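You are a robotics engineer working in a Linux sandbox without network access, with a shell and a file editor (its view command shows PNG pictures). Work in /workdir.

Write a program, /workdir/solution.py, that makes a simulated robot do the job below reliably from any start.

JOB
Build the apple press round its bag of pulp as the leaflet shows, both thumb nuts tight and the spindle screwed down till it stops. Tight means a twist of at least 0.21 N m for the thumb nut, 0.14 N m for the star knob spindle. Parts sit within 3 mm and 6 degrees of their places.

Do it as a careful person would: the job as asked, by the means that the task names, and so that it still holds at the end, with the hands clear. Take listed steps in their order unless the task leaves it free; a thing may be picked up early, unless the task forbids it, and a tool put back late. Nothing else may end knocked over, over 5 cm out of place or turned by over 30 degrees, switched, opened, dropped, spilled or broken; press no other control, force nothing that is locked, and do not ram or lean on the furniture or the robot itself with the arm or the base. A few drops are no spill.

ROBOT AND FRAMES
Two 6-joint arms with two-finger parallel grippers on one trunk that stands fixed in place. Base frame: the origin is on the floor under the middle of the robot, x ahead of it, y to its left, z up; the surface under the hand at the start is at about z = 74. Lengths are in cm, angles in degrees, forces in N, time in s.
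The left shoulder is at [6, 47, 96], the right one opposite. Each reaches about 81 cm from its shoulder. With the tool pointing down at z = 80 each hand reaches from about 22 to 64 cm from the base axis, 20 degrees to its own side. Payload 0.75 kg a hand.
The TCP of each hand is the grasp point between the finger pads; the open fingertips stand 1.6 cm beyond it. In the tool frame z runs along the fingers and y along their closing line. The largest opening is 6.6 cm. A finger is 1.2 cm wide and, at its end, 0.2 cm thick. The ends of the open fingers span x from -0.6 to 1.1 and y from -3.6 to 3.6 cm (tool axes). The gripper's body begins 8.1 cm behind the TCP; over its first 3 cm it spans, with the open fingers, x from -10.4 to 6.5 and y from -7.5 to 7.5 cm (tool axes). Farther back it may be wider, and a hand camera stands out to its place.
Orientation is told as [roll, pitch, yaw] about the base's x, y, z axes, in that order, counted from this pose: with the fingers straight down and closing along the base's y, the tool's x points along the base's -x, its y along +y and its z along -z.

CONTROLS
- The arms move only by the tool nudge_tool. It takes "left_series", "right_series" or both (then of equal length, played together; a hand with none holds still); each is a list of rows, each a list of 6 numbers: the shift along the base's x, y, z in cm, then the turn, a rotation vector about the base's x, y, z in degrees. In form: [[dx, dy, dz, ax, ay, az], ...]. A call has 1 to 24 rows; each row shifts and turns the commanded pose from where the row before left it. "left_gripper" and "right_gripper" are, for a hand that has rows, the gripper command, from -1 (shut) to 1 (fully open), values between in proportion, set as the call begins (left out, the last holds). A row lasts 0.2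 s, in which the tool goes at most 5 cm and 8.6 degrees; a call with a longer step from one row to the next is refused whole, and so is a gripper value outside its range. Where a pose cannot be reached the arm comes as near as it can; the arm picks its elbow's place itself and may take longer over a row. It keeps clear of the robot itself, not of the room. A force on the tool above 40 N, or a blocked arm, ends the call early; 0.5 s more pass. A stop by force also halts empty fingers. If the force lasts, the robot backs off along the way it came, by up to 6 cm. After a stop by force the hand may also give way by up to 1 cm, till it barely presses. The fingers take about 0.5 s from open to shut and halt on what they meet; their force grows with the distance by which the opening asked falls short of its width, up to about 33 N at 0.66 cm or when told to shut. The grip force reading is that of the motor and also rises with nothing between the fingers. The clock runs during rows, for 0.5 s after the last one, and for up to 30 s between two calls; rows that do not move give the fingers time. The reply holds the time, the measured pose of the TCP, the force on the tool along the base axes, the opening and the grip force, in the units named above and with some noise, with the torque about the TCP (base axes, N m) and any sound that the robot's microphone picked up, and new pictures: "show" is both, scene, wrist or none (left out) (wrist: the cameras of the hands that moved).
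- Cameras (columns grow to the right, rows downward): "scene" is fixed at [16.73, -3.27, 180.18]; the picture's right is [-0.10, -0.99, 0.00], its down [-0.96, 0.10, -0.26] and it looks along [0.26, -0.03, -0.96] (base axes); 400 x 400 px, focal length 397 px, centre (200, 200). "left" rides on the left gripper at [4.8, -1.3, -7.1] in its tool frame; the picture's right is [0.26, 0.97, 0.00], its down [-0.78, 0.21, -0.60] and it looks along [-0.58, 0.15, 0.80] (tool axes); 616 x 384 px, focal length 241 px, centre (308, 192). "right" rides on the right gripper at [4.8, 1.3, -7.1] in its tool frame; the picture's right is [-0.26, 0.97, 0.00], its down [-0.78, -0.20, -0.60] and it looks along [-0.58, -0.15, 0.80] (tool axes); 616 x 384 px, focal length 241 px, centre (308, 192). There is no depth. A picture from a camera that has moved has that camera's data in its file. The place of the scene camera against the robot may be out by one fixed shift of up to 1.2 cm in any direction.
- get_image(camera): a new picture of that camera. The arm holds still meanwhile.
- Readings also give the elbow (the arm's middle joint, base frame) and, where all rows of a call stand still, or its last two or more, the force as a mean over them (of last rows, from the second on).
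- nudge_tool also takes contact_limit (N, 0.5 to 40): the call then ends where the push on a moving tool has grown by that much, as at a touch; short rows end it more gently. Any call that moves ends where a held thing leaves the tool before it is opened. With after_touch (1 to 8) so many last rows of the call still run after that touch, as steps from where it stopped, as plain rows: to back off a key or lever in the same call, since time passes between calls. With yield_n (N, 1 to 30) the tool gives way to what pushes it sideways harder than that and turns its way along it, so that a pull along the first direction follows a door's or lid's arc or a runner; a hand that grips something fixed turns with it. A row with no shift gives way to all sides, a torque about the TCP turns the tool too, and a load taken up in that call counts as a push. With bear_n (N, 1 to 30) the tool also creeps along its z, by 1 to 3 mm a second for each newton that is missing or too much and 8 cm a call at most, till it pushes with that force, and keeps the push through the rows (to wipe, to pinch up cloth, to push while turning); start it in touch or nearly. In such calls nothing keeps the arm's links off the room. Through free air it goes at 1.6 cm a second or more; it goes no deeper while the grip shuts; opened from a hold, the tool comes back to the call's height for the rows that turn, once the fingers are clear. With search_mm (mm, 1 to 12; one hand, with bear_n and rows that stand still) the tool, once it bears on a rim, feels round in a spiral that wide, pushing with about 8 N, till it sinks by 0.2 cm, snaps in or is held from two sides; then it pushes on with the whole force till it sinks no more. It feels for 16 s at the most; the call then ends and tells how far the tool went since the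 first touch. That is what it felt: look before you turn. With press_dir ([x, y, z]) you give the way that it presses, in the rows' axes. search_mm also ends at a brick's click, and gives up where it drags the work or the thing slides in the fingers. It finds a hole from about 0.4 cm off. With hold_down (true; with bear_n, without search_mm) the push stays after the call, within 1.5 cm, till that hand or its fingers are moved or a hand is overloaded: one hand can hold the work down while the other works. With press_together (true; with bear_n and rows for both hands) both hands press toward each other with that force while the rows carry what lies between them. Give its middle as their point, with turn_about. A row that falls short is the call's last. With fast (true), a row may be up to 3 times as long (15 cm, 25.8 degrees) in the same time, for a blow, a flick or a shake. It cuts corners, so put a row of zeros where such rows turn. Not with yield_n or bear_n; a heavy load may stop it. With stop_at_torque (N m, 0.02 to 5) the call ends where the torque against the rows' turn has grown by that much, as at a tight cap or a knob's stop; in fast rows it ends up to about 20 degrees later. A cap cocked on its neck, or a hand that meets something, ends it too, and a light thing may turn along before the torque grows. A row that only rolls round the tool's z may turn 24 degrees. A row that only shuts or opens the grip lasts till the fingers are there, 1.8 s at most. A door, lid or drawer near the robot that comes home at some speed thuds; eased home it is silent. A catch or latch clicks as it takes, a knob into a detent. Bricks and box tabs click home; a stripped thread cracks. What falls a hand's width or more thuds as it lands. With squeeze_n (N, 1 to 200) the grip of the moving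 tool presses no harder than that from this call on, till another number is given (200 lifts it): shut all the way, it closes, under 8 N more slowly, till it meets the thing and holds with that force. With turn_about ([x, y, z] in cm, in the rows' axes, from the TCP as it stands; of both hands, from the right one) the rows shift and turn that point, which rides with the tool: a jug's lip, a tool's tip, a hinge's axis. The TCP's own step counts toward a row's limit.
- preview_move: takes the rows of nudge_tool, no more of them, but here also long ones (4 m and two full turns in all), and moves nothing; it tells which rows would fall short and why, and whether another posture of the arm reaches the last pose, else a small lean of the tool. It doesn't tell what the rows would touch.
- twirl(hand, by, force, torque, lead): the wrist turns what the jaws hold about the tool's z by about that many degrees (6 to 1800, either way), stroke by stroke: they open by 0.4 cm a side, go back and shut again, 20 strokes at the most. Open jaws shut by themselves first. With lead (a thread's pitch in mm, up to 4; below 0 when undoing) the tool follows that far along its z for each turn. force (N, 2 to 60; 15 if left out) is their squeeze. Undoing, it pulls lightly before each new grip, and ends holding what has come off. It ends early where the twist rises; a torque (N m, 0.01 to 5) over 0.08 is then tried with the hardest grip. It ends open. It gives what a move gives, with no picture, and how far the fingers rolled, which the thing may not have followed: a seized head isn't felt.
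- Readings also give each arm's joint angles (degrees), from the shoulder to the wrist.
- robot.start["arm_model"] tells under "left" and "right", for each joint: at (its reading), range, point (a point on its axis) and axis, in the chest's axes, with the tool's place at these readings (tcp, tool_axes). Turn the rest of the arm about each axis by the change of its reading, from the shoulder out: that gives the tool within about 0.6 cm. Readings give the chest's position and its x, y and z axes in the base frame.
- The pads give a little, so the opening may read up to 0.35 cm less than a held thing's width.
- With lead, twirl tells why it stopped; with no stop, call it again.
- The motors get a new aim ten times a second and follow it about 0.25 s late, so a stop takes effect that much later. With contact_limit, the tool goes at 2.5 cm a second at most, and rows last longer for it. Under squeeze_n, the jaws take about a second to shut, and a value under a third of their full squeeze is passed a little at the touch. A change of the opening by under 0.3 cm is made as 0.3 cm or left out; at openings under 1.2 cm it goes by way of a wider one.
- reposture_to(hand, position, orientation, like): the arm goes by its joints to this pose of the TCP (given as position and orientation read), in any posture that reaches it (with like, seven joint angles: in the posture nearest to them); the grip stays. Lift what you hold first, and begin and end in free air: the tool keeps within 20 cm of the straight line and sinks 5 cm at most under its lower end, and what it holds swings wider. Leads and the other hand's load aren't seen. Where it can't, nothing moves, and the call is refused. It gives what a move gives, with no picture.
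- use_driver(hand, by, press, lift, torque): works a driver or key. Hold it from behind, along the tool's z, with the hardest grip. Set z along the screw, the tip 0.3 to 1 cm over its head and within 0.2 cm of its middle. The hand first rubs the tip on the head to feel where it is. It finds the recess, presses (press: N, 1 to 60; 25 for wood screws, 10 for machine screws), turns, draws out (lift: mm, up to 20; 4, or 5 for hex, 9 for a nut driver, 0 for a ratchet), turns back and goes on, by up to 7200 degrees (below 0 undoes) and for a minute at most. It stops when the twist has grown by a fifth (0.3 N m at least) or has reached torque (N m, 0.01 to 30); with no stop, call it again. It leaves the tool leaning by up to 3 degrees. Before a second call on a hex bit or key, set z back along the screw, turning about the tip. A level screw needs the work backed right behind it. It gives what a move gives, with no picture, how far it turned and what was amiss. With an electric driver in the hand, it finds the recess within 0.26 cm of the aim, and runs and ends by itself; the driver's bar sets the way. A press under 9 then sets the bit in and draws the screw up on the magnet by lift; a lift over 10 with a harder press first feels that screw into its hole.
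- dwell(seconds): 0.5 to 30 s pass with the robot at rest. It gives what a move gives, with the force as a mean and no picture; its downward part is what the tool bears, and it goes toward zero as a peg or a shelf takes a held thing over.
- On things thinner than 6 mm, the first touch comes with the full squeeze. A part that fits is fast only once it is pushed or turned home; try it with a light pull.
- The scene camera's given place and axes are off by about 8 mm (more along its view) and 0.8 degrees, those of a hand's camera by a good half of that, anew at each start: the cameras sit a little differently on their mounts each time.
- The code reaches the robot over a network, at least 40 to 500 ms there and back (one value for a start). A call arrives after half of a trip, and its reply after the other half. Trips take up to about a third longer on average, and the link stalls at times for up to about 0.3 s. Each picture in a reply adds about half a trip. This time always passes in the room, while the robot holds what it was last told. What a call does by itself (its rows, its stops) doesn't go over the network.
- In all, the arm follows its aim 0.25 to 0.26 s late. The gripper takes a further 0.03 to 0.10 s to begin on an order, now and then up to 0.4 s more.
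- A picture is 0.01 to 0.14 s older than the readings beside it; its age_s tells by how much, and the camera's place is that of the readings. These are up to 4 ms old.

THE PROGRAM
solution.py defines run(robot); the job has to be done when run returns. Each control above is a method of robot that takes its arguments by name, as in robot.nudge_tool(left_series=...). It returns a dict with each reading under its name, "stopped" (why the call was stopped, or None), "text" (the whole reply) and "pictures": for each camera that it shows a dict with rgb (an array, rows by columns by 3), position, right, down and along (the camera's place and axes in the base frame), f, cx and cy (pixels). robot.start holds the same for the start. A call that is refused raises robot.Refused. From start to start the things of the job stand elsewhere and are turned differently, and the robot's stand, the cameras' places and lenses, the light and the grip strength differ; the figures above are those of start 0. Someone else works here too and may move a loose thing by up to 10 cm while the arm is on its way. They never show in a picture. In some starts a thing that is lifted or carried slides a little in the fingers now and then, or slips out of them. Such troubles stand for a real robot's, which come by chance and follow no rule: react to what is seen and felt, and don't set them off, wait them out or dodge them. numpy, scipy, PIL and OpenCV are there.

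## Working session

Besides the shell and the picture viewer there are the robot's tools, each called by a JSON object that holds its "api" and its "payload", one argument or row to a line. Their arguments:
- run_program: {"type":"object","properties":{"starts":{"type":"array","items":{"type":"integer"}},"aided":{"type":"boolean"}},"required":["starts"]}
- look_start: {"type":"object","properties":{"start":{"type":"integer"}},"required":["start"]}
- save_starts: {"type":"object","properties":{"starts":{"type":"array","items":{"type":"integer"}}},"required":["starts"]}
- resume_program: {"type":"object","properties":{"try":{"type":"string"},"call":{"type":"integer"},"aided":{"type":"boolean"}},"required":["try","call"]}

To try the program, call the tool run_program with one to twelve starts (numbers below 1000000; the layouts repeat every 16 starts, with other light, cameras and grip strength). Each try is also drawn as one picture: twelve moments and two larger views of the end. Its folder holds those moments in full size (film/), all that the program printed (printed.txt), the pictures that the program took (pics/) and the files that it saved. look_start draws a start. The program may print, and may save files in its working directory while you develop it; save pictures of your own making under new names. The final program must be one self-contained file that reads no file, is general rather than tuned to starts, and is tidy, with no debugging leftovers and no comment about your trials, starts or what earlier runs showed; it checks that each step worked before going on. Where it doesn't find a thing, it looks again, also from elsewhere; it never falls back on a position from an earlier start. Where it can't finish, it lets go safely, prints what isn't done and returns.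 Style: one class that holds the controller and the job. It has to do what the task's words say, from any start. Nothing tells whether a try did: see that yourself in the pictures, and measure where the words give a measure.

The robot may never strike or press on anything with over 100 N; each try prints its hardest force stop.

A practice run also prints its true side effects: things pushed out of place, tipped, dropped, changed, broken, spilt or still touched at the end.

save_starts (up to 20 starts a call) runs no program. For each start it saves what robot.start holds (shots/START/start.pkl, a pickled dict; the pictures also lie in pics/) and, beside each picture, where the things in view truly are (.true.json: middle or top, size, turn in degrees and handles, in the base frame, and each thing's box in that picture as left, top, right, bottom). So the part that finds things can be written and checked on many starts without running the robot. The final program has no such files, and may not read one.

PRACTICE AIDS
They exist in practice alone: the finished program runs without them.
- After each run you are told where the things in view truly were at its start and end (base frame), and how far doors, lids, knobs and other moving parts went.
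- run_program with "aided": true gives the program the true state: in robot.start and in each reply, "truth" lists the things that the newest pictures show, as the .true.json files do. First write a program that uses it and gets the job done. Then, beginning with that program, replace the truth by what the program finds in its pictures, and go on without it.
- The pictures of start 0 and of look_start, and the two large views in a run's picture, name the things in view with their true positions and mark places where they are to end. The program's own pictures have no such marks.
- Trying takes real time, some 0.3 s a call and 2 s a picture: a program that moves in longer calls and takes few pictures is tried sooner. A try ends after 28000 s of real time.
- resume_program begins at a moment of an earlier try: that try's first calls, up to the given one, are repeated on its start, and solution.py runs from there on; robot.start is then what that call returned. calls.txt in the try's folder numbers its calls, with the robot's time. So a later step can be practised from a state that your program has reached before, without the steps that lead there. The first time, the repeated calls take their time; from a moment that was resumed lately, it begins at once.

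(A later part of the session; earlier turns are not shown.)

```bash
cd /workdir && cat src/e_ctl.py
```

```text
# ---------------------------------------------------------------- controller and job

FINGER_SKIN = skin(FINGER[:1], 0.45), skin(FINGER[1:], 1.0)
HAND_CORNERS = np.vstack([solid.corners for solid in FINGER[:1] + PALM + camera_body("left")])
BACK_OFF, SPARE, LET_GO, HALT_PRICE = 3.5, 1.1, 0.6, 2.0
ARM_GAP = 2.5
DETOURS = (0, 4), (0, 8), (3, 7), (0, 13), (5, 12), (10, 4), (10, 16), (18, 12), (16, 24), (30, 0)
MISS_WEIGHTS = np.array([1, 1, 0.3, 0.07, 0.07, 0.07])
RELUCTANCE = np.array([0.08, 0.12, 0.09, 0.03, 0.03, 0.02])
SIGHT = unit(np.array([-0.27, 0.0, 1.0]))
CALIBRATION_DOUBT = np.array([1.5, 1.5, 1.5, 4, 4, 4] + [3] * 3 + [2] * 3 + [0.15] * 3 + [0.3] * 3)
FIX_NOISE = np.diag(np.square([0.02] * 3 + [0.04] * 3))
CELL, CELL_GRID, PROBE = 0.4, (116, 290), 1.0
CELLS = grid(-21.6 + CELL * np.arange(CELL_GRID[0]), -58 + CELL * np.arange(CELL_GRID[1]), [PROBE])
CELLS[:, Z] += BOARD_TOP * on_board(CELLS)


class PressBuilder:
    def __init__(self, robot):
        self.robot = robot
        self.base = EYE
        self.fixed = fixtures()
        self.parts = [new_part(STAVE, holder @ shift(z=BOARD_TOP)) for holder in HOLDERS]
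        self.arms = {hand: Rec(
            aim=None, trim=np.zeros(6), calibration=np.zeros(18), fixes=[],
            mount=camera_mount(hand), held=None, grip=None, gauge=0.0,
            palm=skin(PALM + camera_body(hand), 1.1)) for hand in SIDE}
        self.note_reply(robot.start)
        for arm in self.arms.values():
            arm.aim = arm.joints + sag(arm.joints)

    # -- readings and the arms' model

    def note_reply(self, reply):
        for hand, arm in self.arms.items():
            pose = shift(*reply[f"{hand}_position"])
            turn = Rotation.from_euler("xyz", reply[f"{hand}_orientation"], degrees=True)
            pose[:3, :3] = turn.as_matrix()
            arm.joints = unchain(hand, inv(shoulder(hand)) @ pose @ spin(Y, 180))
            arm.width = reply[f"{hand}_grip_width"]
            arm.force = np.array(reply[f"{hand}_contact_force"])
            arm.torque = np.array(reply[f"{hand}_ft_torque"])
        return reply

    def call(self, control, **arguments):
        return self.note_reply(getattr(self.robot, control)(**arguments))

    def ends(self, hand, calibration=None):
        """The calibrated shoulder pose, joint offsets and tool offset."""
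        c = self.arms[hand].calibration if calibration is None else calibration
        return self.base @ shoulder(hand) @ motion(c[6:12]), c[:6], motion(c[12:])

    def tool(self, hand, joints=None, calibration=None):
        """Where the tool truly is at these joint readings (by default, the newest)."""
        root, offsets, flange = self.ends(hand, calibration)
        joints = self.arms[hand].joints if joints is None else joints
        return root @ chain(hand, joints + offsets)[1] @ flange

    def joints_for(self, hand, tool):
        root, offsets, flange = self.ends(hand)
        return unchain(hand, inv(root) @ tool @ inv(flange)) - offsets

    def spine(self, hand, joints):
        """The elbow, the wrist and the back of the gripper."""
        root, offsets, _ = self.ends(hand)
        elbow, tool = [root @ pose for pose in chain(hand, joints + offsets)]
        return np.concatenate([elbow[..., None, :3, 3],
                               moved(tool, np.array([[0, 0, -20.0], [0, 0, -17.0]]))], -2)

    def body(self, hand, joints=None, width=None):
        """The arm and its gripper as a shape."""
        arm = self.arms[hand]
        joints = arm.joints if joints is None else joints
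        elbow, wrist, back = self.spine(hand, joints)
        gripper = mirrored(FINGER, arm.width if width is None else width) + PALM + camera_body(hand)
        return placed(gripper, self.tool(hand, joints)) + link(elbow, wrist) + link(wrist, back)

    # -- what stands where

    def pose_of(self, part):
        for hand, arm in self.arms.items():
            if arm.held is part:
                return self.tool(hand) @ arm.grip
        return part.pose

    def things(self, *leave_out):
        """The fixtures and every part whose place is known."""
        shape = list(self.fixed)
        for part in self.parts:
            if part.pose is not None and not any(part is other for other in leave_out):
                shape += placed(part.kind.shape, self.pose_of(part))
        return shape

    def clearance(self, hand, joints, obstacles, width=None, load=None, cap=2.0):
        """The least gap from the arm, and the points `load` that it carries, to the obstacles."""
        arm, joints = self.arms[hand], np.reshape(joints, (-1, 6))
        sets = [(arm.palm, 0.6)] + ([] if load is None else [(load, 0.0)])
        for points, pad in zip(FINGER_SKIN, (0.0, 0.4)):
            one = points + (0, (arm.width if width is None else width) / 2, 0)
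            sets.append((np.vstack([one, one * (1, -1, 1)]), pad))
        local = np.vstack([points for points, _ in sets])
        pads = np.concatenate([np.full(len(points), pad) for points, pad in sets])
        gaps = distance(obstacles, moved(self.tool(hand, joints), local).reshape(-1, 3), cap + 0.6)
        elbow, wrist, back = np.moveaxis(self.spine(hand, joints), 1, 0)
        axis = np.stack([back] + [wrist + (elbow - wrist) * k / 12 for k in range(13)], 1)
        links = distance(obstacles, axis.reshape(-1, 3), cap + LINK_RADIUS) - LINK_RADIUS
        return np.minimum((gaps.reshape(len(joints), -1) - pads).min(1),
                          links.reshape(len(joints), -1).min(1))

    def load_of(self, hand):
        arm = self.arms[hand]
        return None if arm.held is None else moved(arm.grip, arm.held.kind.skin)

    # -- moving

    def send(self, hand, aims, **options):
        """Runs the arm through these joint commands."""
        arm = self.arms[hand]
        poses = chain(hand, np.vstack([arm.aim, aims]))[1]
        rows = []
        before = arm.joints  #dbg
        for row in step_between(poses[:-1], poses[1:]):
            count = int(max(norm(row[:3]) / 4.5, norm(row[3:]) / 8)) + 1
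            rows += [(row / count).tolist()] * count
        for first in range(0, len(rows), 24):
            reply = self.call("nudge_tool", **{f"{hand}_series": rows[first:first + 24]}, **options)
            if reply["stopped"] or any("out of reach" in key for key in reply):
                arm.aim = arm.joints + sag(arm.joints) + arm.trim
                raise RuntimeError(f"the {hand} arm stopped short: {reply['stopped']}")
        rec("send", hand, arm.aim, np.array(aims), before, arm.joints, arm.trim, reply["clock"], arm.held is not None, arm.force)  #dbg
        arm.aim = np.array(aims[-1])

    def follow(self, hand, path):
        """Runs the arm on from path[0] through these readings, making up for sag and friction."""
        arm, way = self.arms[hand], np.diff(path, axis=0)
        idle = abs(way).max(0) < 0.12 * abs(way).max()
        push = np.clip(np.where(idle, (path[-1] - arm.joints) / 0.1, way / 0.02), -1, 1)
        self.send(hand, path[1:] + sag(path[1:]) + arm.trim + FRICTION * push)

    def sync(self, hand):
        """Sets the commanded pose to a known one. The hand has to be in free air."""
        arm = self.arms[hand]
        aim = np.clip(arm.joints, JOINT_LOW, JOINT_HIGH) + sag(arm.joints)
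        pose = shoulder(hand) @ chain(hand, aim)[1] @ spin(Y, 180)
        angles = Rotation.from_matrix(pose[:3, :3]).as_euler("xyz", degrees=True)
        try:
            self.call("reposture_to", hand=hand, position=pose[:3, 3].tolist(),
                      orientation=angles.tolist(), like=np.insert(aim, 2, 0).tolist())
        except self.robot.Refused:
            return
        arm.aim, arm.trim = aim, np.zeros(6)

    def sweep(self, hand, start, end, step):
        """Joint readings from start to end, so that no point of the hand moves more than `step`."""
        lengths = abs(end - start) * (1.2, 1.2, 0.8, 0.4, 0.45, 0.2)
        count = int(norm(lengths) / step) + 1
        return start + (end - start) * np.arange(1, count + 1)[:, None] / count

    def route(self, hand, goal, margin=1.2):
        """Way points to these joint readings that keep clear of everything, or None."""
        arm = self.arms[hand]
        things, other, load = self.things(arm.held), self.body(OTHER[hand]), self.load_of(hand)

        def gaps(joints):
            return np.array([self.clearance(hand, joints, things, load=load, cap=margin),
                             self.clearance(hand, joints, other, load=load, cap=margin + ARM_GAP) - ARM_GAP])

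        ends = np.array([arm.joints, goal])
        tools, at_ends = self.tool(hand, ends), gaps(ends).clip(None, margin) - 0.15
        if at_ends[1, 1] < 0:
            return None

        def clear(start, end):
            path = self.sweep(hand, start, end, 1.5)
            away = cdist(self.tool(hand, path)[:, :3, 3], tools[:, :3, 3])
            need = np.minimum((at_ends[:, None] + 0.15 * away).min(2), margin - 0.1)
            return all((gaps(path[k::3]) >= need[:, k::3]).all() for k in range(min(3, len(path))))

        ways, chance = [[[end]] for end in ends], np.random.default_rng(0)
        if clear(*ends):
            return [goal]
        for turn in range(2 * len(DETOURS) + 160):
            own, far = ways[turn % 2], ways[1 - turn % 2]
            usual = turn < 2 * len(DETOURS)
            way = own[0 if usual else chance.integers(len(own))]
            tool = self.tool(hand, way[-1])
            back = unit((self.ends(hand)[0] - tool)[:3, 3] * (1, 1, 0))
            draw, rise = DETOURS[turn // 2] if usual else chance.uniform(0, 2.5 * len(way), 2)
            step = back * draw + (0, 0, rise) + (not usual) * chance.normal(0, (4, 4, 0))
            joints = self.joints_for(hand, shift(*step) @ tool) if draw < 30 else self.rest(hand)
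            if slack(joints) > -3 and clear(way[-1], joints):
                own.append(way + [joints])
                for end in far if usual else far[-3:]:
                    if clear(joints, end[-1]):
                        return (own[-1] + end[::-1])[::-1 if turn % 2 else 1][1:]
        return None

    def make_way(self, hand, goal):
        """Way points to these joint readings, or None. The other arm gives way if it has to."""
        other, stops = OTHER[hand], self.route(hand, goal)
        if stops is None and norm(self.arms[other].joints - self.rest(other)) > 5:
            self.run_through(other, self.route(other, self.rest(other)) or [])
            stops = self.route(hand, goal)
        return stops

    def travel(self, hand, goal):
        """Takes the arm through free air to these joint readings."""
        stops = self.make_way(hand, goal)
        if stops is None:
            raise RuntimeError(f"there is no free way for the {hand} arm")
        self.run_through(hand, stops)
        self.sync(hand)

    def run_through(self, hand, stops):
        arm = self.arms[hand]
        for stop in stops:
            count = len(self.sweep(hand, arm.joints, stop, 4.0 if arm.held is None else 2.5)) + 2
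            eased = (1 - np.cos(np.linspace(0, np.pi, count + 1)))[:, None] / 2
            self.follow(hand, arm.joints + (stop - arm.joints) * eased)

    def rest(self, hand):
        return np.array([12.0, -25, 112, 0, 80, 0])

    def set_opening(self, hand, width, **options):
        command = np.interp(width, (0, 1.01, 2.11, 3.31, 4.99, OPEN), (-1, -0.7, -0.35, 0, 0.5, 1))
        self.call("nudge_tool", **{f"{hand}_series": [[0.0] * 6], f"{hand}_gripper": float(command)},
                  **options)

    # -- looking

    def picture(self, camera):
        return view_of(self.robot.get_image(camera=camera)["pictures"][camera])

    def snap(self, hand):
        """A picture from a hand's camera, posed by the arm's readings."""
        view = self.picture(hand)
        view.hand, view.width = hand, self.arms[hand].width
        view.joints = unchain(hand, inv(shoulder(hand)) @ view.pose @ inv(camera_mount(hand)))
        self.arms[hand].joints = view.joints
        view.other = self.arms[OTHER[hand]].joints, self.arms[OTHER[hand]].width
        return self.posed(view)

    def posed(self, view, change=EYE):
        tool = inv(change) @ self.tool(view.hand, view.joints)
        view.pose = tool @ self.arms[view.hand].mount
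        view.robot = placed(mirrored(FINGER, view.width), tool) + self.body(
            OTHER[view.hand], *view.other)
        return view

    def fix(self, view, doubt, start=EYE, reaches=(2, 1.5, 1, 1)):
        """Places a camera by the edges of the fixtures."""
        others = placed(self.things()[len(self.fixed):], start)
        fit = align(placed(self.fixed, start), view.pose, [view], others, doubt, reaches)
        fit.change = fit.change @ start
        return fit

    def learn(self, view, fit, doubt):
        """Adds a camera fix to the arm's calibration."""
        firm = fit.firmness + 1e-3 * np.eye(6)
        rest = np.linalg.solve(firm, fit.six / np.square(doubt)).clip(-0.5, 0.5)
        tool = inv(fit.change) @ view.pose @ inv(motion(rest))
        weight = np.linalg.cholesky(inv(inv(firm) + FIX_NOISE)).T
        self.arms[view.hand].fixes.append((view.joints, tool, weight))

    def calibrate(self, hand, rounds):
        """Fits joint offsets and the poses of shoulder and tool to the camera fixes."""
        arm = self.arms[hand]
        joints, cameras, weights = [np.array(column) for column in zip(*arm.fixes)]

        def misses(calibration):
            six = six_of(inv(cameras) @ self.tool(hand, joints, calibration) @ arm.mount)
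            return (weights @ six[..., None])[..., 0]

        for _ in range(rounds):
            miss = misses(arm.calibration)
            trust = 1 / np.sqrt(1 + (miss ** 2).mean(1, keepdims=True) / 4)
            rates = np.array([((misses(arm.calibration + 0.01 * way) - miss) * trust).ravel() / 0.01
                              for way in np.eye(18)])
            prior = 1 / CALIBRATION_DOUBT ** 2
            arm.calibration = arm.calibration - np.linalg.solve(
                rates @ rates.T + np.diag(prior),
                rates @ (miss * trust).ravel() + prior * arm.calibration)

    def settle(self, views, learning=False):
        """Places the views' cameras as exactly as the fixtures in them allow."""
        doubt = [0.08] * 3 + [0.12] * 3
        for view in views:
            fit = self.fix(view, doubt)
            if learning: log("  fix", view.hand, round(fit.share, 2), fit.count, fit.six)  #dbg
            if fit.share > 0.4 and fit.count > 60:
                if learning:
                    self.learn(view, fit, doubt)
                self.posed(view, fit.change)
                if learning:
                    self.calibrate(view.hand, 1)
        return views

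    def look(self, *hands):
        return self.settle([self.snap(hand) for hand in hands], learning=True)

    def sight_poses(self, hand, target, headings, tilts, ranges):
        """Tool poses from which the camera has the target in the free part of its picture."""
        heading, tilt, away = grid(headings, tilts, ranges).T
        to_target = np.asarray(target) - self.ends(hand)[0][:3, 3]
        poses = pointing(heading + np.degrees(np.arctan2(to_target[1], to_target[0])), tilt)
        reach = self.arms[hand].mount[:3, 3] + away[:, None] * SIGHT
        poses[:, :3, 3] = target - (poses[:, :3, :3] @ reach[..., None])[..., 0]
        return poses, np.c_[heading, tilt, away]

    def find_press(self):
        """Sets the press frame roughly, from the scene camera."""
        marks = self.fixed
        for _ in range(3):
            view = self.picture("scene")
            view.robot = self.body("left") + self.body("right")
            poses = search(marks, [shift(48, 0, TABLE_HEIGHT) @ spin(Z, a) for a in span(20, 2)],
                           grid(span(16, 0.4), span(24, 0.4), [0]), [view], [], 2, 4, 300)
            fits = [align(placed(marks, pose), pose, [view], [], [2] * 6) for pose in poses]
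            fit, pose = max(zip(fits, poses), key=lambda pair: pair[0].share)
            if fit.share > 0.55:
                x, y, _, _, _, yaw = six_of(fit.change @ pose)
                self.base = inv(shift(x, y, TABLE_HEIGHT) @ spin(Z, yaw))
                self.fixed += placed(TRUNK, self.base)
                return
        raise RuntimeError("the press is not to be seen")

    def fit_mount(self, hand, views):
        """Finds how the camera sits on the gripper, from the fingers in its pictures."""
        mount = camera_mount(hand)
        own = [Rec(**{**vars(view), "pose": mount, "robot": [], "maps": {}}) for view in views]
        edges = finger_edges(views[0].width)
        starts = search(edges, [EYE], grid(*[span(1.3, 0.1)] * 3), own[:4], [], 2, 2, 60)
        fits = [align(placed(edges, start), mount, own, [], [0.5] * 3 + [0.1] * 3, (5, 4, 3, 2, 1, 1))
                for start in starts]
        fit, start = max(zip(fits, starts), key=lambda pair: pair[0].share)
        self.arms[hand].mount = inv(fit.change @ start) @ mount

    def wide_fix(self, view):
        """Places a camera whose pose is only roughly known."""
        marks, doubt = self.fixed, [1.5] * 3 + [3] * 3
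        fit = self.fix(view, doubt, reaches=(4, 3, 2, 1.5, 1, 1))
        if fit.share < 0.7:
            frame = view.pose
            starts = search(marks, frame @ spin(Z, span(10, 2)) @ inv(frame),
                            grid(span(6, 0.2), span(6, 0.2), span(1.5, 1.5)) @ frame[:3, :3].T,
                            [view], [], 2, 4)
            fits = [self.fix(view, doubt, start, (6, 4, 3, 2, 1.5, 1, 1)) for start in starts]
            fit = max(fits + [fit], key=lambda one: one.share)
        return fit, doubt

    def survey_views(self, hand, spots):
        """Pictures of these spots, each given with a heading and a tilt for the hand."""
        views = []
        for x, y, heading, tilt in spots:
            poses, how = self.sight_poses(hand, (x, y, 0), heading + span(30, 15), tilt + span(30, 5),
                                          (26, 30, 34))
            joints = self.joints_for(hand, poses)
            front = moved(poses, PALM[1].corners)[..., X].max(1)
            good = (slack(joints) > 5) & (poses[:, Z, 3] > 22) & (front < 15)
            cost = norm((how - (heading, tilt, 26)) * (0.4, 1, 2), axis=1) + 1e3 * ~good
            for k in np.argsort(cost)[:8]:
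                if good[k] and self.route(hand, joints[k], 2.0):
                    self.travel(hand, joints[k])
                    views.append(self.snap(hand))
                    break
        self.travel(hand, self.rest(hand))
        return views

    def survey(self):
        """Calibrates both arms on the fixtures. Returns the pictures, which cover the table."""
        views = []
        for hand, side in SIDE.items():
            spots = [(0, -4, 0, 20), (0, 0, 45, 35), (-2, 0, -45, 5), (-12, 0, 10, -5), (6, 8, -10, 40),
                     (-12, 18, 0, -10), (8, 20, -30, 10), (14, 30, 0, 25), (2, 32, 40, -10),
                     (-14, 38, 0, -10), (4, 45, -20, 5), (0, 12, 70, 45)]
            own = self.survey_views(hand, [(x, -side * y, side * a, b) for x, y, a, b in spots])
            self.fit_mount(hand, own)
            for least in (0.62, 0.55):
                self.arms[hand].fixes = []
                for view in own:
                    fit, doubt = self.wide_fix(self.posed(view))
                    if fit.share > least and fit.count > 150:
                        self.learn(view, fit, doubt)
                        if least > 0.6:
                            self.calibrate(hand, 3)
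                if len(self.arms[hand].fixes) < 5:
                    raise RuntimeError(f"the {hand} camera doesn't make out the press")
                self.calibrate(hand, 4)
            views += own
        return [self.posed(view) for view in views]

    def wake(self):
        """Opens the hands and draws them up and back to their resting places."""
        for hand, arm in self.arms.items():
            self.set_opening(hand, OPEN)
            high = shift(z=8) @ self.tool(hand)
            if self.tool(hand)[Z, 3] < TABLE_HEIGHT + 30 and slack(self.joints_for(hand, high)) > 0:
                self.run_through(hand, [self.joints_for(hand, high)])
            self.run_through(hand, [self.rest(hand)])
            self.sync(hand)
```

```bash
cd /workdir && cat src/f_find.py src/g_fine.py
```

```text
    # -- finding the parts

    def lay_out(self, view, things):
        """Adds to a view the colours just over the table, of the ground there and of the light."""
        eye = view.pose[:3, 3]
        hits = CELLS + (CELLS - eye) * (PROBE / (eye[Z] - CELLS[:, Z:]))
        view.seen = (norm(CELLS - eye, axis=1) < 48) & (hits[:, X] > TABLE[0])
        view.seen[view.seen] = in_sight(view, hits[view.seen], things)
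        view.colour = tint_at(view, CELLS.reshape(*CELL_GRID, 3)).reshape(-1, 3)
        view.ground = WOOD * ~on_board(hits)[:, None]
        light = view.colour - view.ground
        usual = np.median(light[view.seen], 0) if view.seen.any() else 0
        levels = ((light - usual) * 100 * view.seen[:, None] + 128).clip(0, 255).astype(np.uint8)
        view.light = usual - 1.28 + cv2.medianBlur(levels.reshape(*CELL_GRID, 3), 45).reshape(-1, 3) / 100

    def seeds(self, kind, views, others):
        """The free places on the table whose colour is most like that of this sort of part."""
        votes = sum(view.seen * likeness(kind, view.colour - view.light, view.ground) for view in views)
        looks = sum(view.seen for view in views)
        radius = norm(grid(span(12, CELL), span(12, CELL)), axis=1).reshape(61, 61)
        patch = ((radius >= kind.radii[0]) & (radius <= kind.radii[1])).astype(float)
        score, weight = [cv2.filter2D((one / (looks + 0.3)).reshape(CELL_GRID), -1, patch / patch.sum(),
                                      borderType=cv2.BORDER_CONSTANT).ravel() for one in (votes, looks)]
        score *= (distance(others, CELLS, 1) > 0.7) / (0.3 + 0.7 * weight)
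        least = max(0.4 * score.max(), 0.1 * min(1, 3 / kind.radii[1]))
        while score.max() > least:
            best = score.argmax()
            score[norm(CELLS - CELLS[best], axis=1) < 2.4] = 0
            yield CELLS[best] - (0, 0, PROBE)

    def fit_near(self, kind, spot, views, others):
        """The best fit of a sort of part that rests in any of its ways near a spot."""
        core, reach = spot + (0, 0, PROBE), 1.2 + 0.2 * kind.radii[1]
        points = core + grid(*[(-1, 1)] * 2, (0, 1))
        worth = [in_sight(view, points, others).mean() / norm(view.pose[:3, 3] - core) for view in views]
        views = [views[k] for k in np.argsort(worth)[:-6:-1] if worth[k] > 0]
        level = np.append(on_board(spot + grid(*[(-2, 2)] * 2, [0])) * BOARD_TOP - spot[Z], 0)
        shifts = grid(span(reach, reach / 9), span(reach, reach / 9), np.unique(level.round(1)))
        fits, cell = [], norm(CELLS - core, axis=1).argmin()
        for start in search(kind.shape, shift(*spot) @ kind.rests, shifts, views, others, 1,
                            3 + len(kind.rests) // 12, 60):
            fit = align(placed(kind.shape, start), start @ kind.core, views, others, [0.3] * 3 + [6] * 3,
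                        (3, 2, 1.5, 1, 1))
            fit.pose, fit.views = fit.change @ start, views
            body = moved(fit.pose, kind.body)
            fit.tints = np.vstack([np.zeros((1, 3))] + [
                tint_at(view, body[None])[0, in_sight(view, body, others)] - view.light[cell] for view in views])
            fit.colour = likeness(kind, fit.tints, WOOD * ~on_board(spot)).mean()
            gap = distance(others, moved(fit.pose, kind.skin), 1.5).min()
            fit.worth = 0.79 * fit.share / kind.usual + 0.3 * (fit.colour - max(gap - 0.3, -gap - 0.8, 0))
            fits.append(fit)
        return max(fits, key=lambda fit: fit.worth)

    def identify(self, part, views):
        """Seeks a part in these views, and notes its pose and whether that is beyond doubt."""
        kind, others, best = part.kind, self.things(part), None
        for view in views:
            self.lay_out(view, others[2:])
        spots = list(islice(self.seeds(kind, views, others[2:]), 20 if kind.radii[1] < 3 else 8))
        if part.pose is not None:
            spots.insert(0, np.append((part.pose @ kind.core)[:2, 3], moved(part.pose, kind.skin)[:, Z].min()))
        for spot in spots:
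            fit = self.fit_near(kind, spot, views, others)
            if best is None or fit.worth > best.worth:
                best = fit
            if best.worth > 0.92:
                break
        found = best is not None and best.worth > 0.78
        part.pose = best.pose if found else part.pose
        part.sure = found and best.worth > 0.92 - 0.015 * part.looks and len(best.views) > 1
        if best: log("identify", kind.name, found, part.sure, "w %.2f s %.2f c %.2f" % (best.worth, best.share, best.colour), best.count, len(best.views), (best.pose @ kind.middle)[:3, 3], best.pose[:3, 2])  #dbg
        if best: show(self, best.views[:2], part, best.pose); part.fit = Rec(**{**vars(best), "views": None})  #dbg

    def next_view(self, part, spots, need, earlier):
        """A picture from a new place, which shows as many as may be of the spots that need it."""
        things, chance, offers = self.things(part), np.random.default_rng(len(earlier)), []
        eyes = np.array([view.pose[:3, 3] for view in earlier] + [(0, 0, 1e3)])

        def gain(eye, seen):
            return seen * np.minimum(1, (20 / norm(spots - eye, axis=1)) ** 2) * (
                1 - np.exp(-(norm(eyes - eye, axis=1).min() / 13) ** 2))

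        for hand, arm in self.arms.items():
            for target in spots[chance.choice(len(spots), 4, p=need ** 2 / (need ** 2).sum())]:
                tools = self.sight_poses(hand, target, span(80, 20), np.arange(-30, 60, 12), (19, 27))[0]
                for tool, joints in zip(tools, self.joints_for(hand, tools)):
                    if arm.held is None and slack(joints) > 4 and tool[Z, 3] > 11:
                        eye = (tool @ arm.mount)[:3, 3]
                        seen = angle_between(spots - eye, tool[:3, :3] @ SIGHT) < 32
                        offers.append(Rec(hand=hand, joints=joints, eye=eye, seen=seen,
                                          gain=gain(eye, seen) @ need))
        offers = sorted(offers, key=lambda offer: -offer.gain)[:60]
        for offer in offers:
            offer.seen[offer.seen] = ~hidden(things, offer.eye, spots[offer.seen])
            offer.gain = gain(offer.eye, offer.seen) @ need
        for offer in sorted(offers, key=lambda offer: -offer.gain):
            if self.clearance(offer.hand, offer.joints, self.things(), cap=3.5)[0] > 3 and self.make_way(
                    offer.hand, offer.joints):
                self.travel(offer.hand, offer.joints)
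                view = self.look(offer.hand)[0]
                need *= 1 - 0.7 * gain(offer.eye, in_sight(view, spots, things))
                return view
        raise RuntimeError("there is no place left to look from")

    def seek(self, part):
        """Looks for a part from new places: round where it was last seen, then all over the table."""
        spots, views = CELLS.reshape(*CELL_GRID, 3)[::4, ::4].reshape(-1, 3), []
        need, known = np.full(len(spots), 0.004), None
        for part.looks in range(1, 9):
            if part.pose is not known:
                known = part.pose
                away = norm(spots[:, :2] - (known @ part.kind.middle)[:2, 3], axis=1)
                need += np.exp(-(away / 3) ** 2) + 0.15 * np.exp(-(away / 11) ** 2)
            for _ in range(2):
                views.append(self.next_view(part, spots, need, views))
            self.identify(part, views)
            if part.sure:
                return
        raise LookupError(f"the {part.kind.name} is nowhere to be seen")

    def take_stock(self, views):
        """Finds the leaflet and the parts in the pictures of the whole table."""
        views = self.settle(views)
        self.find_leaflet(views)
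        for stave in self.parts:
            near = sorted(views, key=lambda view: norm((view.pose - stave.pose)[:3, 3]))[:8]
            fit = self.match(stave, near, stave.pose, [0.1, 0.1, 0.02, 1, 1, 1], [EYE], np.zeros((1, 3)))
            stave.sure = fit.share > 0.7 * STAVE.usual
            log("stave", round(fit.share, 2), fit.count)  #dbg
        for kind in BEAM, PLATE, BAG, HOOP, SPINDLE, SLEEVE, SLEEVE, NUT, NUT:
            self.parts.append(new_part(kind))
            self.identify(self.parts[-1], views)

    def find_leaflet(self, views):
        """Adds the leaflet's easel to the things to keep clear of; if unsure, with ample room."""
        edges, others = [wires(zip(LEAFLET, LEAFLET[1:] + LEAFLET[:1]), 1.0)], self.things()
        points = grid([20, 33], [-18, 18], [3, 22])
        views = sorted(views, key=lambda view: -in_sight(view, points, others).sum())[:8]
        starts = search(edges, shift(21) @ spin(Z, span(30, 1.5)), grid(span(6, 0.3), span(18, 0.4), [0]),
                        views, others, 2, 3, 60)
        fits = [align(placed(edges, start), start, views, others, [1, 1, 0.1, 0.3, 0.3, 2],
                      (5, 4, 3, 2, 1, 1)) for start in starts]
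        fit, start = max(zip(fits, starts), key=lambda pair: pair[0].share)
        log("leaflet", six_of(fit.change @ start), round(fit.share, 2))  #dbg
        pose, half = (fit.change @ start, 21.3) if fit.share > 0.5 else (shift(15.5), 36)
        self.fixed += placed([slab(0, (-0.5, 19, -half, half), 27, (14, 16, -half, half), step=0)], pose)

    # -- fine moves

    def correction(self, hand, tool, point):
        """The miss at a point of the tool, and a small change of the joints that takes it away."""
        now = self.arms[hand].joints
        joints = now + np.vstack([np.zeros(6), np.eye(6)])
        misses = step_between(self.tool(hand, joints) @ shift(*point), tool @ shift(*point))
        rates = (misses[0] - misses[1:]) * MISS_WEIGHTS
        home = np.nan_to_num(self.joints_for(hand, tool) - now) * RELUCTANCE ** 2 / 3
        change = np.linalg.solve(rates @ rates.T + np.diag(RELUCTANCE ** 2),
                                 rates @ (misses[0] * MISS_WEIGHTS) + home)
        return misses[0], change, norm(rates, axis=1) * abs(change)

    def steer(self, hand, tool, point=TIP, within=0.08, tries=4):
        """Brings a point of the tool to where this pose puts it. Returns the remaining miss."""
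        arm = self.arms[hand]
        miss, change, effect = self.correction(hand, tool, point)
        for _ in range(tries):
            if norm(miss * MISS_WEIGHTS) < within:
                break
            goal, active = arm.joints + change, effect >= min(0.3 * within, effect.max())
            self.send(hand, [goal + sag(goal) + arm.trim + active * FRICTION * np.sign(change)])
            miss, change, effect = self.correction(hand, tool, point)
            arm.trim = arm.trim + 0.4 * active * (goal - arm.joints).clip(-0.5, 0.5)
            rec("steer", hand, _, miss)  #dbg
        return miss[:3]

    def line(self, hand, start, end, step=0.7):
        """Joint readings along the straight way between two tool poses."""
        way = step_between(start, end)
        count = int(max(norm(way[:3]) / step, norm(way[3:]) / (6 * step))) + 1
        return self.joints_for(hand, stepped(start, way * np.linspace(0, 1, count + 1)[:, None]))

    def glide(self, hand, end, step=0.7, start=None, point=TIP):
        """Moves the tool straight to a pose. Returns by how much a point of it falls short."""
        path = self.line(hand, self.tool(hand) if start is None else start, end, step)
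        if slack(path).min() < -6:
            raise RuntimeError(f"the {hand} arm doesn't reach")
        self.follow(hand, path)
        return ((end - self.tool(hand)) @ shift(*point))[:3, 3]

    # -- choosing a hold

    def reach_cost(self, hand, tools, rises):
        """How awkward these tool poses are, also when drawn back and when lifted."""
        joints = self.joints_for(hand, np.array(
            [tools, tools @ shift(z=-BACK_OFF), shift(z=rises) @ tools]))
        room = slack(joints).min(0)
        low = moved(tools, HAND_CORNERS)[..., Z].min(-1)
        roll = abs(joints[0][..., [3, 5]]).sum(-1)
        stretch = (60 - joints[[0, 2]][..., 2].min(0)).clip(0, None)
        cost = 8 / (2 + room.clip(0, None)) + np.nan_to_num((roll / 200) ** 2 + stretch ** 2 / 200)
        return np.where((room > 1) & (low > 0.1), cost, np.inf)

    def room_cost(self, hand, tool, width, rise, obstacles):
        """How close the hand comes to other things at this pose, on the way there and above it."""
        poses = [tool @ shift(z=-back) for back in (0, BACK_OFF / 3, BACK_OFF)]
        poses += [shift(z=up) @ tool for up in np.arange(rise, 0, -1.5)]
        gap = self.clearance(hand, self.joints_for(hand, np.array(poses)), obstacles,
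                             min(width, OPEN), cap=0.8).min()
        return np.inf if gap < 0.1 else 4 * max(0.8 - gap, 0) ** 2

    def plan(self, part, source, target):
        """The best way for one hand to take a part from one place to another, or None.

        Without a source, the part is in a hand already and keeps its hold.
        """
        kind, obstacles, best, ends = part.kind, self.things(part), None, []
        hands = [hand for hand, arm in self.arms.items() if source or arm.held is part]
        ways = kind.holds if source else [
            Rec(pose=inv(self.arms[hands[0]].grip), width=self.arms[hands[0]].gauge + 0.1, price=0)]
        grips = np.array([hold.pose for hold in ways])[:, None]
        prices = np.array([hold.price for hold in ways])
        for one, spare in ((source, SPARE), (target, LET_GO))[source is None:]:
            drops = np.repeat(one.drops if one is target else [0], len(kind.turns))
            poses = one.pose @ np.resize(kind.turns, (len(drops), 4, 4))
            ends.append(Rec(poses=poses, drops=drops, rises=one.rise - drops, spare=spare,
                            tools=shift(z=drops) @ poses @ grips))
        for hand in hands:
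            for end in ends:
                end.costs = self.reach_cost(hand, end.tools, end.rises) + end.drops
                end.checked = np.zeros(end.costs.shape, bool)
            for _ in range(500):
                totals = prices + sum(end.costs.min(1) for end in ends)
                k = totals.argmin()
                if totals[k] >= (np.inf if best is None else best.cost):
                    break
                choice = [end.costs[k].argmin() for end in ends]
                fresh = [(end, j) for end, j in zip(ends, choice) if not end.checked[k, j]]
                if not fresh:
                    best = Rec(hand=hand, hold=ways[k], cost=totals[k], target=target,
                               start=ends[0].poses[choice[0]], goal=ends[-1].poses[choice[-1]],
                               drop=ends[-1].drops[choice[-1]])
                for end, j in fresh[-1:]:
                    end.checked[k, j] = True
                    end.costs[k, j] += self.room_cost(
                        hand, end.tools[k, j], ways[k].width + end.spare, end.rises[j], obstacles)
        return best

    def source_of(self, part):
        """The place where a part is, with the lift that gets it clear; None if it is in a hand."""
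        if any(arm.held is part for arm in self.arms.values()):
            return None
        others, points = self.things(part), moved(part.pose, part.kind.skin)
        for entry in np.arange(0, 9.5, 0.3):
            if distance(others, points + (0, 0, entry + 0.5), 1).min() > 0.35:
                break
        return place(part.pose, entry)

    def halts(self, part):
        """Free places where a part can be set down to be taken anew."""
        kind = part.kind
        if kind is STAVE:
            places = [socket_place(k) for k in SOCKET_ORDER[:-5:-1]] + [
                place(holder @ shift(z=BOARD_TOP), HOLDER_RIM - BOARD_TOP) for holder in HOLDERS[::-1]]
        elif kind is SPINDLE:
            places = [place(CUP @ shift(z=BOARD_TOP), 2.95)]
        else:
            places = [place(shift(x, y, BOARD_TOP)) for x, y in CLEARINGS]
        things = self.things(part)
        others, room = (things[len(self.fixed):], 0.3) if places[0].entry else (things[2:], 1.5)
        return [one for one in places if distance(others, moved(one.pose, kind.skin), 2).min() > room][:5]

    def first_leg(self, part, target):
        """The plan to start with: straight to the target, or to a halt for a new hold."""
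        source = self.source_of(part)
        best = self.plan(part, source, target)
        halts = [halt for halt in self.halts(part) if source is None or not sits(part, halt)]
        for halt in halts:
            if best is not None and best.cost < 2 * HALT_PRICE:
                break
            last = self.plan(part, halt, target)
            first = last and self.plan(part, source, halt)
            if first and (best is None or first.cost + last.cost + HALT_PRICE < best.cost):
                first.cost += last.cost + HALT_PRICE
                best = first
        for halt in halts:
            best = best or self.plan(part, source, halt)
        if best is None:
            raise RuntimeError(f"neither hand can take the {part.kind.name} to its place")
        return best
```

```bash
cd /workdir && cat src/h_hand.py src/j_job.py; cat devrun.py; cat build.sh; cat solution.py; cat exp1.py; cat t16.py; cat lg
```

```text
    # -- watching the work

    def watch(self, hand, part):
        """Puts the other hand's camera where it sees the held part across this hand's view."""
        other = OTHER[hand]
        arm, pose = self.arms[other], self.pose_of(part)
        points = moved(pose, part.kind.skin[::len(part.kind.skin) // 60 + 1])
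        target = (points.mean(0) + pose[:3, 3]) / 2
        first = target - (self.tool(hand) @ self.arms[hand].mount)[:3, 3]
        obstacles = self.things() + self.body(hand)
        screens = self.things(part) + self.body(hand)
        tools = self.sight_poses(other, target, span(75, 15), np.arange(-10, 80, 10), (21, 25, 30, 36, 44))[0]
        tools = np.concatenate([self.tool(other)[None], tools])
        joints, rays = self.joints_for(other, tools), target - (tools @ arm.mount)[:, :3, 3]
        costs = (norm(rays, axis=1) / 10 + 4 * abs(unit(rays) @ unit(first)) ** 2
                 + 6 * (unit(rays)[:, Z] + 0.5) ** 2 + 1e3 * (slack(joints) < 4))
        costs[0] += 1e3 * (angle_between(rays[0], tools[0, :3, :3] @ SIGHT) > 18) - 0.5
        best = Rec(cost=100, index=None)
        for k in np.argsort(costs)[:120]:
            if costs[k] >= best.cost:
                break
            cost = costs[k] + 4 * hidden(screens, target - rays[k], points).mean()
            if cost < best.cost and self.clearance(other, joints[k], obstacles, cap=4.5)[0] > 4:
                best = Rec(cost=cost, index=k)
        log("watch", best, None if best.index is None else (rays[best.index], unit(rays[best.index]) @ unit(first)))  #dbg
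        if best.index and self.route(other, joints[best.index]):
            self.travel(other, joints[best.index])

    def match(self, part, views, frame, doubt, turns, shifts):
        """Fits a part to the views, from its supposed pose and the best of these changes to it."""
        pose, others, shape = self.pose_of(part), self.things(part), part.kind.shape
        starts = search(shape, frame @ turns @ inv(frame) @ pose, shifts @ frame[:3, :3].T, views, others,
                        1, 4)
        fits = []
        for start in [pose] + starts:
            fit = align(placed(shape, start), start @ inv(pose) @ frame, views, others, doubt,
                        (2, 1.5, 1, 1, 1))
            fit.pose = fit.change @ start
            fits.append(fit)
        return max(fits, key=lambda fit: fit.share + 0.02 * (fit is fits[0]))

    def measure_grip(self, hand):
        """Finds how the held part sits in the fingers, with both hands' cameras."""
        arm = self.arms[hand]
        views = self.look(OTHER[hand], hand)
        if arm.width < arm.gauge - 0.3 - 0.12 * arm.gauge:
            raise RuntimeError(f"the {arm.held.kind.name} has slipped")
        frame = self.tool(hand) @ shift(*TIP) @ shift(z=-0.6)
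        for reach in 1, 2.5:
            fit = self.match(arm.held, views, frame, [0.2, 0.15, 0.2, 3, 4, 3], spin(Y, span(12 * reach, 2)),
                             grid(span(0.8 * reach, 0.1), span(0.2, 0.1), span(0.8 * reach, 0.1)))
            log("grip", six_of(inv(frame) @ fit.pose @ inv(self.pose_of(arm.held)) @ frame), round(fit.share, 2), fit.count)  #dbg
            if fit.share > 0.8 * arm.held.kind.usual:
                break
        arm.grip = inv(self.tool(hand)) @ fit.pose
        show(self, views, arm.held)  #dbg

    def check_part(self, part, hands, doubt):
        """Measures a part that stands free, and notes whether it is there at all."""
        views = self.look(*hands)
        fit = self.match(part, views, shift(*part.pose[:3, 3]), doubt, [EYE],
                         grid(span(1, 0.1), span(1, 0.1), [0]))
        log("part", step_between(part.pose, fit.pose), round(fit.share, 2), fit.count)  #dbg
        show(self, views, part, fit.pose)  #dbg
        part.sure = fit.share > 0.72 * part.kind.usual
        if part.sure:
            part.pose = fit.pose

    # -- taking and placing

    def fetch(self, part, plan):
        """Takes hold of a part and lifts it."""
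        hand, arm, hold = plan.hand, self.arms[plan.hand], plan.hold
        part.pose, rise = plan.start, self.source_of(part).rise
        self.set_opening(hand, min(hold.width + SPARE, OPEN))
        self.travel(hand, self.joints_for(hand, part.pose @ hold.pose @ shift(z=-BACK_OFF)))
        self.check_part(part, [hand], (0.15, 0.15, 0.03, 1, 1, 1))
        if not part.sure or norm((part.pose - plan.start)[:3, 3]) > 0.6:
            raise RuntimeError(f"the {part.kind.name} isn't where it was")
        tool, part.sure = part.pose @ hold.pose, False
        self.steer(hand, tool @ shift(z=-2.5), within=0.1)
        short = self.glide(hand, tool)
        if norm(short) > 0.9:
            raise RuntimeError(f"the fingers don't get round the {part.kind.name}")
        miss = self.steer(hand, tool, within=0.1, tries=3)
        self.set_opening(hand, 0)
        log("at", short, miss, "shut", arm.width, hold.width, (self.tool(hand) - tool)[:3, 3])  #dbg
        if abs(arm.width + 0.1 - hold.width) > 0.25 + 0.12 * hold.width:
            self.set_opening(hand, min(hold.width + SPARE, OPEN))
            raise RuntimeError(f"the fingers have missed the {part.kind.name}")
        arm.held, arm.grip, arm.gauge = part, inv(self.tool(hand)) @ part.pose, arm.width
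        short = self.glide(hand, shift(z=rise) @ tool, 0.5)
        log("lift", short, arm.width, arm.force)  #dbg

    def carrying(self, plan, height):
        """The tool pose that has the held part this high over its goal."""
        return shift(z=height) @ plan.goal @ inv(self.arms[plan.hand].grip)

    def peck(self, plan):
        """Lowers the held part into its seat, aiming anew where it lands on the rim."""
        hand, entry, foot = plan.hand, plan.target.entry, self.arms[plan.hand].grip[:3, 3]
        above, inside = [self.carrying(plan, h) for h in (entry + 0.5, max(entry - 0.7, plan.drop))]
        lead = np.zeros(3)
        self.steer(hand, above, foot)
        for _ in range(4):
            short = self.glide(hand, shift(*lead) @ inside, 0.3, shift(*lead) @ above, foot) - lead
            log("enter", lead, short, self.arms[hand].force)  #dbg
            if short[Z] > -0.3:
                return True
            lead += 0.6 * short * (1, 1, 0)
            self.glide(hand, shift(*lead) @ above)
        return False

    def seat(self, plan):
        """Takes a part that has entered its seat all the way down. Tells whether it is there."""
        hand, arm = plan.hand, self.arms[plan.hand]
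        for press in (0.05, 0.25):
            height = (self.pose_of(arm.held) - plan.goal)[Z, 3]
            if height > plan.drop + 0.1:
                self.glide(hand, self.carrying(plan, plan.drop - press), 0.5, self.carrying(plan, height))
            self.measure_grip(hand)
            miss = (self.pose_of(arm.held) - plan.goal)[:3, 3]
            log("seat", miss, arm.force)  #dbg
            if miss[Z] < plan.drop + 0.22:
                return norm(miss[:2]) < 0.3
        return False

    def deliver(self, plan):
        """Brings the held part into its place."""
        hand, arm, entry = plan.hand, self.arms[plan.hand], plan.target.entry
        self.travel(hand, self.joints_for(hand, self.carrying(plan, plan.target.rise)))
        self.watch(hand, arm.held)
        for _ in range(3):
            self.steer(hand, self.carrying(plan, entry + 0.8), arm.grip[:3, 3], 0.2)
            before = arm.grip
            self.measure_grip(hand)
            slid = step_between(inv(before), inv(arm.grip))
            if norm(slid * (1, 1, 1, 0.1, 0.1, 0.1)) > 1:
                raise RuntimeError(f"the {arm.held.kind.name} has slid in the fingers")
            if self.peck(plan) and self.seat(plan):
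                return
            self.glide(hand, self.carrying(plan, plan.target.rise), 0.5)
            self.sync(hand)
        raise RuntimeError(f"the {arm.held.kind.name} doesn't go in")

    def release(self, plan):
        """Lets go of the part, draws back and looks at it."""
        hand, arm = plan.hand, self.arms[plan.hand]
        part, tool = arm.held, self.tool(hand)
        part.pose, arm.held = plan.goal, None
        self.set_opening(hand, min(plan.hold.width + LET_GO, OPEN))
        self.glide(hand, tool @ shift(z=-BACK_OFF))
        self.check_part(part, [OTHER[hand], hand], (0.15, 0.15, 0.15, 2, 2, 2))

    def recover(self):
        """Gets the hands clear after a step has gone wrong, and notes what they have lost."""
        self.call("dwell", seconds=0.5)
        for hand, arm in self.arms.items():
            if arm.held is not None and arm.width < 0.5 * arm.gauge:
                arm.held.pose, arm.held.sure, arm.held = self.pose_of(arm.held), False, None
            tool, others = self.tool(hand), self.things(arm.held)
            if self.clearance(hand, arm.joints, others, load=self.load_of(hand))[0] < 1:
                away = tool @ shift(z=-BACK_OFF) if arm.held is None else shift(z=1) @ tool
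                try:
                    self.glide(hand, away)
                except RuntimeError as trouble:
                    print(trouble)
                self.sync(hand)

    def install(self, part, target):
        """Gets a part into its place, whatever happens to it on the way."""
        for _ in range(12):
            try:
                loose = self.arms["left"].held is not part and self.arms["right"].held is not part
                if loose and not part.sure:
                    self.seek(part)
                if loose and sits(part, target):
                    return
                plan = self.first_leg(part, target)
                log("MOVE", part.kind.name, ps(plan))  #dbg
                if loose:
                    self.fetch(part, plan)
                self.deliver(plan)
                self.release(plan)
            except (RuntimeError, self.robot.Refused) as trouble:
                print(f"{trouble}; trying again")
                log("TROUBLE", trouble)  #dbg
                self.recover()
        raise LookupError(f"the {part.kind.name} won't go into its place")

    # -- the job

    def steps(self):
        """The parts with their places, in the leaflet's order."""
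        def of(kind):
            return [part for part in self.parts if part.kind is kind]

        def posts(kind):
            parts = sorted(of(kind), key=lambda part: 0 if part.pose is None else -part.pose[Y, 3])
            return zip(parts, (POST_Y, -POST_Y))

        yield from zip(of(STAVE), map(socket_place, SOCKET_ORDER))
        yield of(HOOP)[0], place(shift(z=10.6), 1.4, within=0.3)
        yield of(BAG)[0], place(shift(z=SOCKET_FLOOR), 8.9, within=0.26)
        yield of(PLATE)[0], place(shift(z=9.3), 3.1, within=0.26)
        for sleeve, y in posts(SLEEVE):
            yield sleeve, place(shift(0, y, POST_SHOULDER), ROD_TOP - POST_SHOULDER, (0, 1, 2))
        yield of(BEAM)[0], place(shift(z=15.28), ROD_TOP - 15.28, within=0.3)
        for nut, y in posts(NUT):
            yield nut, place(shift(0, y, 17.63), ROD_TOP - 17.63)
        yield of(SPINDLE)[0], place(shift(z=16.4), 0.5)
"""Development harness: logging, picture store, checkpoints."""
import pickle, time, sys, os, traceback
from viz import *
import press
def log(*a):
    with open('log.txt','a') as f: print(*a,file=f)
def slim(v): return Rec(**{**vars(v),'rgb':v.rgb.astype(np.uint8),'tone':None,'maps':{}})
def fat(v):
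    w=view_of(dict(rgb=v.rgb,position=[0,0,0],right=[1,0,0],down=[0,1,0],along=[0,0,1],f=v.f,cx=0,cy=0)); v.rgb=w.rgb; v.tone=w.tone; return v
COUNT=[0,0]
def show(b,views,part,pose=None):
    pose=b.pose_of(part) if pose is None else pose; COUNT[1]+=1
    os.makedirs('s',exist_ok=True)
    pickle.dump(dict(views=[slim(v) for v in views],kind=part.kind.name,pose=pose,others=b.things(part)[len(b.fixed):],tools={h:b.tool(h) for h in b.arms}),open('s/%03d.pkl'%COUNT[1],'wb'))
    log('  [s%d call %d]'%(COUNT[1],COUNT[0]))
press.log=log; press.show=show
class Proxy:
    def __init__(s,robot,base=0): s.r=robot; s.start=robot.start; s.Refused=robot.Refused; COUNT[0]=base; s.last=None
    def __getattr__(s,name):
        f=getattr(s.r,name)
        def g(**k):
            COUNT[0]+=1; r=f(**k); s.last=r if 'clock' in r else s.last
            odd={k2:v for k2,v in r.items() if k2 not in KNOWN and not k2.startswith(('left_','right_','left joints allow','right joints allow'))}
            if r.get('stopped') or odd: log('  !',COUNT[0],name,r.get('stopped'),odd)
            return r
        return g
KNOWN={'stopped','text','clock','chest position','chest axes','pictures','arm_model','truth','taken'}
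def checkpoint(b,name):
    st={k:v for k,v in vars(b).items() if k!='robot'}
    st['parts']=[Rec(**{**vars(p),'kind':p.kind.name}) for p in b.parts]
    st['arms']={h:Rec(**{**vars(a),'held':None if a.held is None else [p is a.held for p in b.parts].index(True)}) for h,a in b.arms.items()}
    if 'views' in st: st['views']=[slim(v) for v in st['views']]
    pickle.dump((COUNT[0],st),open(name+'.ck','wb')); log('CHECKPOINT',name,COUNT[0],'cpu',round(time.process_time()),'clock',b.robot.last['clock'])
def restore(robot,path,cls=None):
    n,st=pickle.load(open(path,'rb')); b=(cls or PressBuilder).__new__(cls or PressBuilder); vars(b).update(st); b.fixed=fixtures()+placed(TRUNK,b.base)
    for p in b.parts: p.kind=getattr(press,p.kind.upper())
    for a in b.arms.values(): a.held=None if a.held is None else b.parts[a.held]
    if 'views' in st: b.views=[fat(v) for v in b.views]
    if robot: b.robot=Proxy(robot,n); b.note_reply(robot.start)
    return b
def guard(f):
    def run(robot):
        t=time.time()
        try: f(robot)
        except Exception: log(traceback.format_exc()[-1500:])
        log('END calls',COUNT[0],'wall',round(time.time()-t),'cpu',round(time.process_time()))
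    return run
def ps(p):
    if p is None: return 'none'
    z=p.hold.pose[:3,2]
    return '%s w%.2f h%.2f t%d cost %.1f drop %.2f %s->%s'%(p.hand,p.hold.width,p.hold.pose[2,3],angle_between(z,np.array([0,0,-1.])),p.cost,p.drop,p.start[:3,3].round(1),p.goal[:3,3].round(1))
press.ps=ps
def rec(*a):
    with open('rec.pkl','ab') as f: pickle.dump(a,f)
def recs(d):
    out=[]
    with open(d+'/rec.pkl','rb') as f:
        while True:
            try: out.append(pickle.load(f))
            except EOFError: return out
press.rec=rec
#!/bin/bash
cd /workdir && cat src/[a-z]_*.py > press.py
import sys; sys.path.insert(0,'/workdir')
from devrun import *
class P2(Proxy):
    truth={}
    def __getattr__(s,name):
        g=Proxy.__getattr__(s,name)
        def h(**k):
            r=g(**k)
            t=r.get('truth')
            if t:
                for th in (t['things'] if isinstance(t,dict) else t): s.truth[(th['name'],)+tuple(np.round(th['centre'][:2]))]=th
            return r
        return h
@guard
def run(robot):
    R=P2(robot); b=PressBuilder(R); t=time.time(); log('t0',t)
    b.wake(); b.find_press()
    b.parts=[Rec(kind=STAVE,pose=h@shift(z=.85),steady=False,place=place(h@shift(z=.85),1.42)) for h in HOLDERS]
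    b.parts+=[Rec(kind=BEAM,pose=shift(10.5,-26,2.1),steady=False,place=None),Rec(kind=PLATE,pose=shift(2.5,-19,.85),steady=False,place=None)]
    scene=b.picture('scene'); scene.robot=b.body('left')+b.body('right'); scene.pose=b.base@scene.pose
    raw=[]; sv=b.survey_views
    def keep(hand,spots):
        v=sv(hand,spots); raw.extend(v); return v
    b.survey_views=keep
    try: b.survey()
    except Exception: log(traceback.format_exc()[-600:])
    del b.survey_views
    b.views=raw; b.scene=slim(scene); b.truth=list(R.truth.values())
    log({h:len(a.fixes) for h,a in b.arms.items()},len(raw),len(b.truth))
    checkpoint(b,'survey')
from devrun import *
def arcs(b,hand,part,pose,holds):
    A=np.arange(180,-180,-6.); best=None; things=b.things(part)+b.body(OTHER[hand])
    for hold in holds:
        J=b.joints_for(hand,shift(*pose[:3,3])@spin(Z,A)@hold.pose); ok=(slack(J)>3)&(J[:,2]>42)
        if ok.any(): ok[ok]=b.clearance(hand,J[ok],things,hold.width+1.2,cap=.5)>.15
        ok[1:]&=abs(np.diff(J,axis=0)).max(1)<25
        run=0
        for i in range(len(A)):
            run=run+1 if ok[i] else 0
            if run>1 and (best is None or run*6-20*hold.price>best.v): best=Rec(v=run*6-20*hold.price,hold=hold,A=A[i-run+1:i+1])
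    return best
def twist(b,hand,p):
    arm=b.arms[hand]; return (arm.torque+np.cross(b.tool(hand)[:3,3]-p,arm.force)/100)[2]
def heading(T): return np.degrees(np.arctan2(T[1,1],T[0,1]))-90
from data import *
press.log=lambda *a: None
for k in map(int,sys.argv[1:]):
    b=load(k); F,leaf=pickle.load(open('v/found%d.pkl'%k,'rb')); b.fixed.append(leaf)
    b.parts=[new_part(STAVE,h@shift(z=.85)) for h in HOLDERS]+[new_part(getattr(press,n.upper()),p if p is not None else shift(2.55,-19,.85)) for n,p in F[10:]]
    out=[]; t=time.time()
    for part,target in b.steps():
        if part.kind is STAVE: part.pose=target.pose; continue
        legs=[]
        for _ in range(4):
            try: p=b.first_leg(part,target)
            except RuntimeError: legs.append('NONE'); break
            legs.append('%s%d:%.0f'%(p.hand[0],angle_between(p.hold.pose[:3,2],np.array([0,0,-1.])),p.cost)); part.pose=p.goal
            if p.target is target: break
        part.pose=target.pose; out.append(part.kind.name[:3]+' '+'>'.join(legs))
    print(k,' | '.join(out),round(time.time()-t),flush=True)
#!/bin/bash
d=$(ls -d /workdir/runs/* | tail -1); echo $d; tail -n ${1:-70} $d/log.txt | cut -c1-${2:-220}
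```

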